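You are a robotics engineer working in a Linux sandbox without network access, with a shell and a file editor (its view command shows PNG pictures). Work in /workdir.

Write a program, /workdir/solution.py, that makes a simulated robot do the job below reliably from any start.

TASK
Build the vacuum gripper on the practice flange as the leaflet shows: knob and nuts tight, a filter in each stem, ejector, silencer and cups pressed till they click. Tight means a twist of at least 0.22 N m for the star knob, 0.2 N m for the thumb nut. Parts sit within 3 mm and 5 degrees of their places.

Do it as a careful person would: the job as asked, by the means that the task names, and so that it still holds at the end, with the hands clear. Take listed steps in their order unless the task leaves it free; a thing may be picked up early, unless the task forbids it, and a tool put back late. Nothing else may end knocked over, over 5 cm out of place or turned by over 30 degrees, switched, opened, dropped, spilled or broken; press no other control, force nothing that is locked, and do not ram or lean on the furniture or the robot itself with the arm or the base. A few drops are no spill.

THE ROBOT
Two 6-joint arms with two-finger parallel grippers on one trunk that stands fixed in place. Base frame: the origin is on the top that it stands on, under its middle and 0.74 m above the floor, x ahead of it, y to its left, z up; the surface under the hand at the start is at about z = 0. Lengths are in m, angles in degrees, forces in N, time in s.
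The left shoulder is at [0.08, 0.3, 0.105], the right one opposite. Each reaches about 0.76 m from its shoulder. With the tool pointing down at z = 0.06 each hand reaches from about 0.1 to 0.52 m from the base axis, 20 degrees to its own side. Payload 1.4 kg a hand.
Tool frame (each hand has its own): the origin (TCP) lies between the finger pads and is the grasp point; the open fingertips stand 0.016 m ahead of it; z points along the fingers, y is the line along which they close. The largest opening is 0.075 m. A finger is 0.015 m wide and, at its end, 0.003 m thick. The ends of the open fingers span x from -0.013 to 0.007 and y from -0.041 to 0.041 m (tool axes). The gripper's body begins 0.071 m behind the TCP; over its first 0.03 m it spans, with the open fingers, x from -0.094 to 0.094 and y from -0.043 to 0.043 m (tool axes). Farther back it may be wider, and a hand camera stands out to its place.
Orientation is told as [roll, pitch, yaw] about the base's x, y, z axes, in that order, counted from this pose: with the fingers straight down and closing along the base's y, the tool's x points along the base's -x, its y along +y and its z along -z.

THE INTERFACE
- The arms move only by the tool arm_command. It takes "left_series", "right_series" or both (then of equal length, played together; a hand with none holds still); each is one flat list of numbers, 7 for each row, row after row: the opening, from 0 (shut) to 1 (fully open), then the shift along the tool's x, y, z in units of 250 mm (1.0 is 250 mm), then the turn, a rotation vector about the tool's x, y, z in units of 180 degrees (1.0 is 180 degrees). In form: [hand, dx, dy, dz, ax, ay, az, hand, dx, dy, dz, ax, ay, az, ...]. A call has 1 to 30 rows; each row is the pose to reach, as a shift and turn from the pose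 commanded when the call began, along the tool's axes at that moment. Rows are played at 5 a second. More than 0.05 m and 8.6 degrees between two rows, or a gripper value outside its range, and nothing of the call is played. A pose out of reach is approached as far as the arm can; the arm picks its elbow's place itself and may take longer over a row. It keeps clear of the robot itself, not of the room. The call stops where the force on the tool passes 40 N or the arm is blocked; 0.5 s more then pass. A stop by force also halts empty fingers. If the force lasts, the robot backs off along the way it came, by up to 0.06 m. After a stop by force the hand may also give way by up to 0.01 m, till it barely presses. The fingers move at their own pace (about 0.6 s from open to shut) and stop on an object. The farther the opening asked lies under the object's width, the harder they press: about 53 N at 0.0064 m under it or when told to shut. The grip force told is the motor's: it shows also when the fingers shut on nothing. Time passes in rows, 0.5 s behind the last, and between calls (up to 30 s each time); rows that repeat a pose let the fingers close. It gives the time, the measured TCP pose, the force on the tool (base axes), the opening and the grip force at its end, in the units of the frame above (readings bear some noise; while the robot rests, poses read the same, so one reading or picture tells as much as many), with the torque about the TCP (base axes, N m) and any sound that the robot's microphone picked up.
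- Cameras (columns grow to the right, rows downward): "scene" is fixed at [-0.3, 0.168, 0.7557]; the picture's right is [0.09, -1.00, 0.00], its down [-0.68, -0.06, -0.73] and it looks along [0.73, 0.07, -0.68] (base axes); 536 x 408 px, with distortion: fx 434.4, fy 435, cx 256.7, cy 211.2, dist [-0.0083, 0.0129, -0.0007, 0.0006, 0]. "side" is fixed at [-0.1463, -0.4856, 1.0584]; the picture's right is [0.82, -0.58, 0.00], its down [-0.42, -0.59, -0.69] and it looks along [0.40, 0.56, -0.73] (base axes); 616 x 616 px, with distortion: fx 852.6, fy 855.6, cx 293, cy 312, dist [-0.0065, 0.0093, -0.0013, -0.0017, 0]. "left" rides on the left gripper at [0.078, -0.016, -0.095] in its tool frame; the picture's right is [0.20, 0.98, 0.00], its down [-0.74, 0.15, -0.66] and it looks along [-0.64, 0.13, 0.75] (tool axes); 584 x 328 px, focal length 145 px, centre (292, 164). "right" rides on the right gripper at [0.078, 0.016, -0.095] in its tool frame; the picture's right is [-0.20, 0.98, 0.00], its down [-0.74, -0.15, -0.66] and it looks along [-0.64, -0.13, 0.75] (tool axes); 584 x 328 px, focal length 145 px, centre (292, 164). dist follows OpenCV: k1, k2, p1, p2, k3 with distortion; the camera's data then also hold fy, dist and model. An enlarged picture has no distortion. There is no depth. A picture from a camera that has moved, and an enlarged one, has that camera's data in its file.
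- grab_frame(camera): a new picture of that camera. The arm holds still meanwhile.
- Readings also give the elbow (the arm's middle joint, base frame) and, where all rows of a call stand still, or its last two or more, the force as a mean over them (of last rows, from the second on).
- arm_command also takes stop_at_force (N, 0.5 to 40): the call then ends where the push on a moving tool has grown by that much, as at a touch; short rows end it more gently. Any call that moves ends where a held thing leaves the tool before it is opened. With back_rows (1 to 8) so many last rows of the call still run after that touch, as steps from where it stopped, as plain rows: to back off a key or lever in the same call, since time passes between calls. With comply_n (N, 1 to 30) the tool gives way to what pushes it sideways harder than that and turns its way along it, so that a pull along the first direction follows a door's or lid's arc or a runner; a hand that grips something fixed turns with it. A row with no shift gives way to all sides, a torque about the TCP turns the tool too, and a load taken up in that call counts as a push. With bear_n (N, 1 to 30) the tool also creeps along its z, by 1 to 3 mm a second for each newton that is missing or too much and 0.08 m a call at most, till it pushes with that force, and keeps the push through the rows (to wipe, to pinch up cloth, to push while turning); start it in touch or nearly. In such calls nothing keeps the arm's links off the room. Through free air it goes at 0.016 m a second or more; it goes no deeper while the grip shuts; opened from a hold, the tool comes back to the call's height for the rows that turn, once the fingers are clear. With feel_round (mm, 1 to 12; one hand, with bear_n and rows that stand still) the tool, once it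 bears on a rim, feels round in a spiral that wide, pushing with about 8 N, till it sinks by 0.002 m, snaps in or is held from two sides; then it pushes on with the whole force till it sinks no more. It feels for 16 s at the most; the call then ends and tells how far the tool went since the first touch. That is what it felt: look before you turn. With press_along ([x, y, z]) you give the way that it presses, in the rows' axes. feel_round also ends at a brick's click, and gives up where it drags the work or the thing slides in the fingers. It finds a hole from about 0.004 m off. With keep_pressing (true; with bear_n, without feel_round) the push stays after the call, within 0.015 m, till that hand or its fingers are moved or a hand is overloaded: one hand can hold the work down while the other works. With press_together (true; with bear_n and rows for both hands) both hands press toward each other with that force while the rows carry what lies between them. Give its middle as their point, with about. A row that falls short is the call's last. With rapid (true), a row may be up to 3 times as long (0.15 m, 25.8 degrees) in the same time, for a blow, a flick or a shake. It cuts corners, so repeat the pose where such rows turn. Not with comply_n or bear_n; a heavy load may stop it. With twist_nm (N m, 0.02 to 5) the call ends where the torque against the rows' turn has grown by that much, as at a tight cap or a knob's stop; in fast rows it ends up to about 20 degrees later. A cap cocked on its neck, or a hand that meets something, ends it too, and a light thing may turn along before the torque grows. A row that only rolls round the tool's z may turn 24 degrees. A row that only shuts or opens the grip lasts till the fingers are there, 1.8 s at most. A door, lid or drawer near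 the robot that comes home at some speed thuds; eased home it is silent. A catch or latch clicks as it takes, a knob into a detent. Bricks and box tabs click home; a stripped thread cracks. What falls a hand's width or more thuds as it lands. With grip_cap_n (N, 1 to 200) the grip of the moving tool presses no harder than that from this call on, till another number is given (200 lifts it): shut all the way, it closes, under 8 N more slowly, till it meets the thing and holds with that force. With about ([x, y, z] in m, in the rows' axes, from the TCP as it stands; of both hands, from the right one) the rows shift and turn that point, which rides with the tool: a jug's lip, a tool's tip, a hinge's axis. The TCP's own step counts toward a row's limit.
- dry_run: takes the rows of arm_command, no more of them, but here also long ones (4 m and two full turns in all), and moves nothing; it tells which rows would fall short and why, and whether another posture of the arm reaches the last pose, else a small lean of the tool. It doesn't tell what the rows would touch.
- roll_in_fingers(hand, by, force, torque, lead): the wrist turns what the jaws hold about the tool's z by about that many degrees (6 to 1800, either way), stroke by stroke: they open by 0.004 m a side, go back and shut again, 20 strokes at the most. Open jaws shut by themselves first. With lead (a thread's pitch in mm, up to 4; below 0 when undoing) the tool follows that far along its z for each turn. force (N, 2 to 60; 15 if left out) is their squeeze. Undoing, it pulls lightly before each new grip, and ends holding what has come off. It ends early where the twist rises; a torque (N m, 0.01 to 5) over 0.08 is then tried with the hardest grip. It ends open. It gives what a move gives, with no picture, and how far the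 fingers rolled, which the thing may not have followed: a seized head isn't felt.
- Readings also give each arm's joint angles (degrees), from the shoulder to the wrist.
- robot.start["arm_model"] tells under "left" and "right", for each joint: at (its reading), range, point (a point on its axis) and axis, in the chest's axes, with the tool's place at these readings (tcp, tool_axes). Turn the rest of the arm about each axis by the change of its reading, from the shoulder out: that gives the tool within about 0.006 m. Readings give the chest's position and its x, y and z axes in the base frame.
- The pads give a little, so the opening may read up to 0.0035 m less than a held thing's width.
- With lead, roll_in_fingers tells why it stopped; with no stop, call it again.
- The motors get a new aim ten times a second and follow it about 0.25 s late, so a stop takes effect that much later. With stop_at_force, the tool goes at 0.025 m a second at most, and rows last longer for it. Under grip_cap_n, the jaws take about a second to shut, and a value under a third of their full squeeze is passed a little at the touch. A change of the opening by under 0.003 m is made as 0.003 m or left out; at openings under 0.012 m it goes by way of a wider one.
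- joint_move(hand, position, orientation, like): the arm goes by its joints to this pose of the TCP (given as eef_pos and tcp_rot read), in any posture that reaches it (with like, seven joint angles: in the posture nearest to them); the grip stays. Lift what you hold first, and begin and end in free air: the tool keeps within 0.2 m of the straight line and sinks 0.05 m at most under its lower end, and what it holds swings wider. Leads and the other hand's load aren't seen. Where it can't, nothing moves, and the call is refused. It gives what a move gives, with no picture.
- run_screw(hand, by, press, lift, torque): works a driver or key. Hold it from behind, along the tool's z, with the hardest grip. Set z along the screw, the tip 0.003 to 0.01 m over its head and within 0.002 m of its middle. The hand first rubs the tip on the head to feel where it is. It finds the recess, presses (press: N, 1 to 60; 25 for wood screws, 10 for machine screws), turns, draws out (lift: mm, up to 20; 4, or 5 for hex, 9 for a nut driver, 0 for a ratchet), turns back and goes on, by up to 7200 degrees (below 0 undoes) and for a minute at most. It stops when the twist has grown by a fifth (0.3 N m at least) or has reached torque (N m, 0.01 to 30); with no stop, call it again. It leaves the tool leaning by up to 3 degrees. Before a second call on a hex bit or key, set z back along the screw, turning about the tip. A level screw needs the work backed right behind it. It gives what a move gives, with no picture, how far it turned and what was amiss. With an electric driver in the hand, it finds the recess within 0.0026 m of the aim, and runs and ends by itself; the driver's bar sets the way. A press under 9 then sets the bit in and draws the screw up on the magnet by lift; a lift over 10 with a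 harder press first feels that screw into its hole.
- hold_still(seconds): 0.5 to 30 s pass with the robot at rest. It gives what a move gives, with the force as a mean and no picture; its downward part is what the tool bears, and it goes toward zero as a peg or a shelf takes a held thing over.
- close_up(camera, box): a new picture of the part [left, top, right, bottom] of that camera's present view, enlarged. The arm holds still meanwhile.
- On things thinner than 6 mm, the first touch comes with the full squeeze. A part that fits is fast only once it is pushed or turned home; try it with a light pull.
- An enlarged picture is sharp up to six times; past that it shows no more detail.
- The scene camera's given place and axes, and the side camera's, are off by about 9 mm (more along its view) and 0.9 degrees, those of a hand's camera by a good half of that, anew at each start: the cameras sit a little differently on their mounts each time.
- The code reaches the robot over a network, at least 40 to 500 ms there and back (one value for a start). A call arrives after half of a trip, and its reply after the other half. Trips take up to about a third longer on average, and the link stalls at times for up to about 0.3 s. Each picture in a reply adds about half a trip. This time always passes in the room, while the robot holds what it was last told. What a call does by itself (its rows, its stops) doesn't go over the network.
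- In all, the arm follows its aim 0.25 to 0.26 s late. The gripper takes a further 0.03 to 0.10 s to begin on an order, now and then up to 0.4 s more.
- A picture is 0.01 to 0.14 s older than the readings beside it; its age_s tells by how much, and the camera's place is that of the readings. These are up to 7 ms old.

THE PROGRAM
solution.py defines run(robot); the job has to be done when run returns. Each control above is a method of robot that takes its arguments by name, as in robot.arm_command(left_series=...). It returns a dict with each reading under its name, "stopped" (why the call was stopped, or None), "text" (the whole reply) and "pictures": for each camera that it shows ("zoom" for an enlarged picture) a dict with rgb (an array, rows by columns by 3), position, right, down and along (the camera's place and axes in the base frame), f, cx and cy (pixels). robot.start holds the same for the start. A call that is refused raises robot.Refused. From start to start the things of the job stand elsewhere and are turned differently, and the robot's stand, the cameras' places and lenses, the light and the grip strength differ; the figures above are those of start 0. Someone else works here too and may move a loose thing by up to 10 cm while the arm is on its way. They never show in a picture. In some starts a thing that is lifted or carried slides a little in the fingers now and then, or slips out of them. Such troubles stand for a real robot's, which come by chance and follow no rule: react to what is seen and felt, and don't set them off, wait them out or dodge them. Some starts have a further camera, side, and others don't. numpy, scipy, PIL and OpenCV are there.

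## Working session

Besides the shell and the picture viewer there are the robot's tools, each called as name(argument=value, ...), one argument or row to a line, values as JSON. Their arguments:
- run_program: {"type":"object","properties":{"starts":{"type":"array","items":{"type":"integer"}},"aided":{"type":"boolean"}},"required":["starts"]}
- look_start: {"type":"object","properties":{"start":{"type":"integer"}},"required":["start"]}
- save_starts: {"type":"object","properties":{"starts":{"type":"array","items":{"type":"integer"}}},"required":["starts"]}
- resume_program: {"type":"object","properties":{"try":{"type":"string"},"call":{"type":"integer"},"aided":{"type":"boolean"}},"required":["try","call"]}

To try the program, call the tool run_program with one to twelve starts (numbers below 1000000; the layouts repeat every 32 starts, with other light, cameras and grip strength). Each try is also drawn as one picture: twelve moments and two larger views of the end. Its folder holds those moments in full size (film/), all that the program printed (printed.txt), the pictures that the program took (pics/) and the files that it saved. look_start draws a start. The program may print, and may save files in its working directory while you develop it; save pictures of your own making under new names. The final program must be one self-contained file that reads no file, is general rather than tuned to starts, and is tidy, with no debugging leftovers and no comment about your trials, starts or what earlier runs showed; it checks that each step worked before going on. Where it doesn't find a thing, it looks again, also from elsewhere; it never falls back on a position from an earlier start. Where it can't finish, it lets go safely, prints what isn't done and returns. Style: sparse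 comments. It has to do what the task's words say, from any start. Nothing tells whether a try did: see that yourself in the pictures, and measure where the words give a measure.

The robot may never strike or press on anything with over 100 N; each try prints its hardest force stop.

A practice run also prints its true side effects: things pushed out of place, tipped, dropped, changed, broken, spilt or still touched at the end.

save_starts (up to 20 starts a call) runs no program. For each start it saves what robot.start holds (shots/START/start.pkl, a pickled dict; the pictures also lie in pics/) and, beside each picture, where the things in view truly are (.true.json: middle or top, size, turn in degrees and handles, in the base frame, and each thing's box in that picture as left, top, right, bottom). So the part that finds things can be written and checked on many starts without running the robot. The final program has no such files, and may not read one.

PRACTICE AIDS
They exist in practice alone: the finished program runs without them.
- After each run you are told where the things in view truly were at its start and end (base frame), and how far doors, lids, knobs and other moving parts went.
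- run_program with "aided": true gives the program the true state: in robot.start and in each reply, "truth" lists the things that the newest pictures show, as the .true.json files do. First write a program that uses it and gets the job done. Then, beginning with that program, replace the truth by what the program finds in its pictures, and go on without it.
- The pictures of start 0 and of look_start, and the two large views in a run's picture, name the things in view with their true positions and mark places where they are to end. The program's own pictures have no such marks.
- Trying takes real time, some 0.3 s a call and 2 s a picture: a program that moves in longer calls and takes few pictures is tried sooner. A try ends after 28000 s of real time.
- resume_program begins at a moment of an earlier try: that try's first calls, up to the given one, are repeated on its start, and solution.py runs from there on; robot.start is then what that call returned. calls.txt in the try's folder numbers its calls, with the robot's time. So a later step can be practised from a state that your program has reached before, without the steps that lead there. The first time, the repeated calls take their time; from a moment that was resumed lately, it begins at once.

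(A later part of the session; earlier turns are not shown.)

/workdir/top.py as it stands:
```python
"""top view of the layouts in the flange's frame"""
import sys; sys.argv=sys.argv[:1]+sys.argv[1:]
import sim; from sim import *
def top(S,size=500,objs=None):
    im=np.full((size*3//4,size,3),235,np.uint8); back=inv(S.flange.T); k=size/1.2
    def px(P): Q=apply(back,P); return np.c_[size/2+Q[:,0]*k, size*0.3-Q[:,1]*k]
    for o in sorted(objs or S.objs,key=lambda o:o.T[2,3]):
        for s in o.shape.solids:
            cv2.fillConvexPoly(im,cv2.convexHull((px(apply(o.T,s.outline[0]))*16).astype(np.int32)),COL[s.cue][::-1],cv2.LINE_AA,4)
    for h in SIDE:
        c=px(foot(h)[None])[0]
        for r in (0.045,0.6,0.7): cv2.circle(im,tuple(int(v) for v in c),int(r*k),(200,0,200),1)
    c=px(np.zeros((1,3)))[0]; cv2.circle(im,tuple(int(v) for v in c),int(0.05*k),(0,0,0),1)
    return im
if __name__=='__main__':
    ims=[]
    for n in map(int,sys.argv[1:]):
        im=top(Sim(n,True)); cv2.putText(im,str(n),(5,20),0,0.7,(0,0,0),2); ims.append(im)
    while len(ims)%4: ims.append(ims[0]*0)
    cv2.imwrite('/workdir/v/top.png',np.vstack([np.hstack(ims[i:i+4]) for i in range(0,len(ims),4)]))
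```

run_program(
  starts=[3,35],
)

```text
start 3: the program ran to its end; ended at 301 s after 187 calls; force stops 0; side effects: none; picture: runs/043_start3/film.png
truly, at the start (base frame, m): gripper frame middle [0.253, 0.376, 0.02], turned -99.0 degrees; cup stem middle [0.399, -0.014, 0.029], turned -95.0 degrees; filter middle [0.349, -0.01, 0.016], turned -95.0 degrees; cup stem middle [0.395, -0.062, 0.029], turned -95.0 degrees; filter middle [0.345, -0.058, 0.016], turned -95.0 degrees; cup stem middle [0.391, -0.11, 0.029], turned -95.0 degrees; filter middle [0.341, -0.105, 0.016], turned -95.0 degrees; cup stem middle [0.387, -0.157, 0.029], turned -95.0 degrees; filter middle [0.337, -0.153, 0.016], turned -95.0 degrees; keeper plate middle [0.381, 0.499, 0.016], turned -5.0 degrees; keeper plate middle [0.453, 0.492, 0.016], turned -5.0 degrees; star knob middle [0.172, 0.107, 0.008], turned -68.0 degrees; suction cup middle [0.202, -0.012, 0.018], turned -90.0 degrees; suction cup middle [0.261, -0.099, 0.018], turned -90.0 degrees; suction cup middle [0.191, -0.161, 0.018], turned -71.0 degrees; suction cup middle [0.173, -0.231, 0.018], turned -100.0 degrees
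truly, at the end (base frame, m): gripper frame middle [0.253, 0.376, 0.02], turned -99.0 degrees; cup stem middle [0.399, -0.014, 0.029], turned -95.0 degrees; filter middle [0.349, -0.01, 0.016], turned -95.0 degrees; cup stem middle [0.395, -0.062, 0.029], turned -95.0 degrees; filter middle [0.345, -0.058, 0.016], turned -95.0 degrees; cup stem middle [0.391, -0.11, 0.029], turned -95.0 degrees; filter middle [0.341, -0.105, 0.016], turned -95.0 degrees; cup stem middle [0.387, -0.157, 0.029], turned -95.0 degrees; filter middle [0.337, -0.153, 0.016], turned -95.0 degrees; keeper plate middle [0.381, 0.499, 0.016], turned -5.0 degrees; keeper plate middle [0.453, 0.492, 0.016], turned -5.0 degrees; star knob middle [0.172, 0.107, 0.008], turned -68.0 degrees; suction cup middle [0.202, -0.012, 0.018], turned -90.0 degrees; suction cup middle [0.261, -0.099, 0.018], turned -90.0 degrees; suction cup middle [0.191, -0.161, 0.018], turned -71.0 degrees; suction cup middle [0.173, -0.231, 0.018], turned -100.0 degrees
.   -0.9   0.1  39.8  72.7  -1.1  69.5  65.6]
 [ -4.   -1.4  -0.3  36.3  69.3  -4.4  66.1  65.5]
 [ -7.   -0.2   4.5  34.5  67.4  -6.4  64.2  65.6]
 [-10.    2.3  14.8  34.   67.   -6.7  63.8  65.5]
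 [-13.    2.8  18.   31.4  65.1  -7.9  61.9  64.9]]
-45 0 [0.2  0.54 0.03] h miss fz finger box camball palmballs tilt
[[  2.   -0.4  -0.2   3.5  18.4 136.8  12.4  44.8]
 [ -1.    0.5   0.    1.4  16.3 134.7  10.3  44.8]
 [ -4.   -0.4  -0.4  -2.5  12.4 130.8   6.4  44.8]
 [ -7.    2.2   2.5  -2.9  11.9 130.4   6.   44.8]
 [-10.    4.8   5.5  -3.3  11.5 130.    5.6  44.8]]
-56 0 [0.2  0.54 0.05] h miss fz finger box camball palmballs tilt
[[  5.    0.2   1.    5.9  17.6 153.8  12.4  55.8]
 [  2.   -0.4   0.4   2.3  14.  150.1   8.8  55.9]
 [ -1.   -0.6   0.5  -0.8  10.9 147.    5.7  55.8]
 [ -4.    1.1   3.2  -2.1   9.5 145.7   4.3  55.8]
 [ -7.    3.9   4.   -2.3   9.3 145.5   4.1  55.8]]
72 90 [0.64 0.58 0.02] h miss fz finger box camball palmballs tilt
[[  2.    0.2   1.1  20.7   8.2  21.3   2.2  72. ]
 [ -1.    1.9   0.3  19.2   6.6  19.6   0.6  72.2]
 [ -4.    2.3   1.2  16.5   3.9  16.9  -2.1  72.3]
 [ -7.    5.8   1.8  16.6   3.7  16.4  -2.3  72.8]
 [-10.    9.3   2.3  16.7   3.6  16.1  -2.3  73.2]]
72 -90 [0.2  0.54 0.02] h miss fz finger box camball palmballs tilt
[[ -1.   -0.    0.8  17.5   4.9  48.4  -1.1  72. ]
 [ -4.   -0.3   0.3  14.    1.5  45.4  -4.5  72. ]
 [ -7.    0.3   1.7  11.4  -1.1  43.1  -7.1  72. ]
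 [-10.    3.9   4.5  11.   -1.9  42.9  -7.8  72.7]
 [-13.    7.3   9.4  10.3  -2.8  43.1  -8.7  73.2]]
80 90 [0.64 0.58 0.04] h miss fz finger box camball palmballs tilt
[[  2.    1.4   0.   25.6   9.4  20.1   3.1  80.2]
 [ -1.    0.5   0.3  21.8   5.7  16.4  -0.6  80.1]
 [ -4.    1.9   1.6  20.1   3.9  14.6  -2.4  80.2]
 [ -7.    5.3   0.2  19.9   3.5  13.9  -2.8  80.8]
 [-10.    8.5   1.5  19.7   3.1  13.1  -3.3  81.3]]
66 60 [0.44 0.3  0.03] h miss fz finger box camball palmballs tilt
[[ -1.    0.3   1.4  19.5  20.1  -0.7  19.2  66.1]
 [ -4.    0.2  -0.1  16.4  16.9  -4.   16.   66.1]
 [ -7.   -0.6  -0.5  12.5  13.1  -7.7  12.3  66. ]
 [-10.    3.1   2.8  13.4  13.   -8.   12.1  66.7]
 [-13.    7.1   3.6  14.5  12.8  -8.   11.9  67.4]]
66 -60 [0.64 0.54 0.01] h miss fz finger box camball palmballs tilt
[[ 8.  -0.6  0.8  7.6  7.9 12.3  7.1 66.2]
 [ 5.   1.7  0.2  6.9  7.2 11.6  6.4 66.2]
 [ 2.   3.4  0.8  5.7  5.3  9.6  4.5 66.7]
 [-1.   6.3  1.5  5.7  5.   9.1  4.1 66.9]
 [-4.   8.9  2.1  5.3  4.1  8.4  3.2 67.2]]
calls 187 real 225 cpu 17

start 35: the program ran to its end; ended at 288 s after 198 calls; force stops 0; side effects: none; picture: runs/043_start35/film.png
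truly, at the start (base frame, m): gripper frame middle [0.253, 0.376, 0.02], turned -99.0 degrees; cup stem middle [0.399, -0.014, 0.029], turned -95.0 degrees; filter middle [0.349, -0.01, 0.016], turned -95.0 degrees; cup stem middle [0.395, -0.062, 0.029], turned -95.0 degrees; filter middle [0.345, -0.058, 0.016], turned -95.0 degrees; cup stem middle [0.391, -0.11, 0.029], turned -95.0 degrees; filter middle [0.341, -0.105, 0.016], turned -95.0 degrees; cup stem middle [0.387, -0.157, 0.029], turned -95.0 degrees; filter middle [0.337, -0.153, 0.016], turned -95.0 degrees; keeper plate middle [0.381, 0.499, 0.016], turned -5.0 degrees; keeper plate middle [0.453, 0.492, 0.016], turned -5.0 degrees; star knob middle [0.172, 0.107, 0.008], turned -68.0 degrees; suction cup middle [0.202, -0.012, 0.018], turned -90.0 degrees; suction cup middle [0.261, -0.099, 0.018], turned -90.0 degrees; suction cup middle [0.191, -0.161, 0.018], turned -71.0 degrees; suction cup middle [0.173, -0.231, 0.018], turned -100.0 degrees
truly, at the end (base frame, m): gripper frame middle [0.253, 0.376, 0.02], turned -99.0 degrees; cup stem middle [0.399, -0.014, 0.029], turned -95.0 degrees; filter middle [0.349, -0.01, 0.016], turned -95.0 degrees; cup stem middle [0.395, -0.062, 0.029], turned -95.0 degrees; filter middle [0.345, -0.058, 0.016], turned -95.0 degrees; cup stem middle [0.391, -0.11, 0.029], turned -95.0 degrees; cup stem middle [0.387, -0.157, 0.029], turned -95.0 degrees; keeper plate middle [0.381, 0.499, 0.016], turned -5.0 degrees; keeper plate middle [0.453, 0.492, 0.016], turned -5.0 degrees; star knob middle [0.172, 0.107, 0.008], turned -68.0 degrees; suction cup middle [0.202, -0.012, 0.018], turned -90.0 degrees; suction cup middle [0.261, -0.099, 0.018],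 turned -90.0 degrees; suction cup middle [0.191, -0.161, 0.018], turned -71.0 degrees; suction cup middle [0.173, -0.231, 0.018], turned -100.0 degrees; thumb nut middle [0.109, -0.041, 0.008], turned -111.0 degrees; thumb nut middle [0.202, -0.082, 0.008], turned -89.0 degrees
.    0.2  -0.6  41.   73.3  -0.8  70.1  66. ]
 [ -4.   -0.2   1.9  37.6  69.8  -4.3  66.7  66. ]
 [ -7.    0.5   7.9  35.3  67.5  -6.5  64.4  66. ]
 [-10.    3.3  13.   35.1  67.3  -6.7  64.2  66. ]
 [-13.    3.9  19.9  32.6  65.5  -8.1  62.4  65.5]]
-45 0 [0.2  0.54 0.03] h miss fz finger box camball palmballs tilt
[[  2.   -0.2   0.2   3.4  18.2 136.9  12.3  45. ]
 [ -1.    0.3  -1.5   0.9  15.7 134.4   9.8  45. ]
 [ -4.    0.2   0.2  -2.2  12.6 131.3   6.6  45. ]
 [ -7.    2.8   4.   -2.6  12.2 130.9   6.2  45. ]
 [-10.    5.4   6.3  -3.   11.8 130.6   5.9  45. ]]
-56 0 [0.2  0.54 0.05] h miss fz finger box camball palmballs tilt
[[  5.    0.3   0.1   5.9  17.6 153.7  12.4  56. ]
 [  2.   -0.5   0.5   2.2  13.9 150.    8.7  55.9]
 [ -1.   -0.2   1.   -0.6  11.2 147.2   5.9  56. ]
 [ -4.    1.1   3.1  -2.4   9.2 145.5   4.   56.1]
 [ -7.    3.9   5.   -2.5   9.2 145.3   4.   56. ]]
72 90 [0.64 0.58 0.02] h miss fz finger box camball palmballs tilt
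[[ -1.    0.5   0.6  18.1   5.7  19.   -0.3  71.8]
 [ -4.    1.    0.7  15.6   3.2  16.5  -2.8  71.8]
 [ -7.    1.7   0.9  13.2   0.7  14.   -5.3  71.9]
 [-10.    5.5   1.1  13.5   0.7  13.6  -5.3  72.5]
 [-13.    8.9   1.8  13.3   0.3  12.9  -5.7  73.1]]
72 -90 [0.2  0.54 0.02] h miss fz finger box camball palmballs tilt
[[ -1.   -0.5   0.4  16.4   4.   48.7  -2.   71.9]
 [ -4.   -1.   -0.6  13.2   0.7  44.8  -5.3  72. ]
 [ -7.    0.5   1.8  11.8  -0.7  43.2  -6.7  72. ]
 [-10.    4.4   4.1  11.1  -1.8  43.9  -7.6  72.7]
 [-13.    8.    7.9  10.2  -2.9  44.3  -8.6  73.3]]
80 90 [0.64 0.58 0.04] h miss fz finger box camball palmballs tilt
[[ -1.   -0.2   0.   21.1   5.   16.   -1.3  80. ]
 [ -4.    0.4   1.   18.6   2.6  13.9  -3.7  79.9]
 [ -7.    1.6  -0.1  16.7   0.5  11.4  -5.8  80.2]
 [-10.    5.1   0.4  16.8   0.5  10.9  -5.9  80.7]
 [-13.    8.3   1.3  16.6   0.1  10.3  -6.2  81.1]]
66 60 [0.44 0.3  0.03] h miss fz finger box camball palmballs tilt
[[ -1.   -0.6   0.3  18.6  19.3  -1.6  18.4  66. ]
 [ -4.   -0.1   0.2  16.1  16.8  -4.1  15.9  66. ]
 [ -7.   -0.6   1.4  12.6  13.3  -7.6  12.4  66. ]
 [-10.    1.4   2.1  11.7  11.6  -9.3  10.7  66.4]
 [-13.    6.    3.8  13.4  11.9  -9.1  11.   67.3]]
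66 -60 [0.64 0.54 0.01] h miss fz finger box camball palmballs tilt
[[ 8.   2.   0.5 10.2 10.4 14.4  9.6 66.4]
 [ 5.   2.  -0.6  7.2  7.5 11.7  6.7 66.3]
 [ 2.   1.2  0.4  3.4  3.8  8.   3.  66.2]
 [-1.   3.6  0.6  2.8  3.   7.2  2.2 66.3]
 [-4.   6.5  1.6  2.8  2.2  6.4  1.3 66.8]]
calls 198 real 221 cpu 19
```

```bash
cd /workdir; rm -f v/*.png; python3 top.py 14 24 27 30 7 22 25 16
```

```text
(no output)
```

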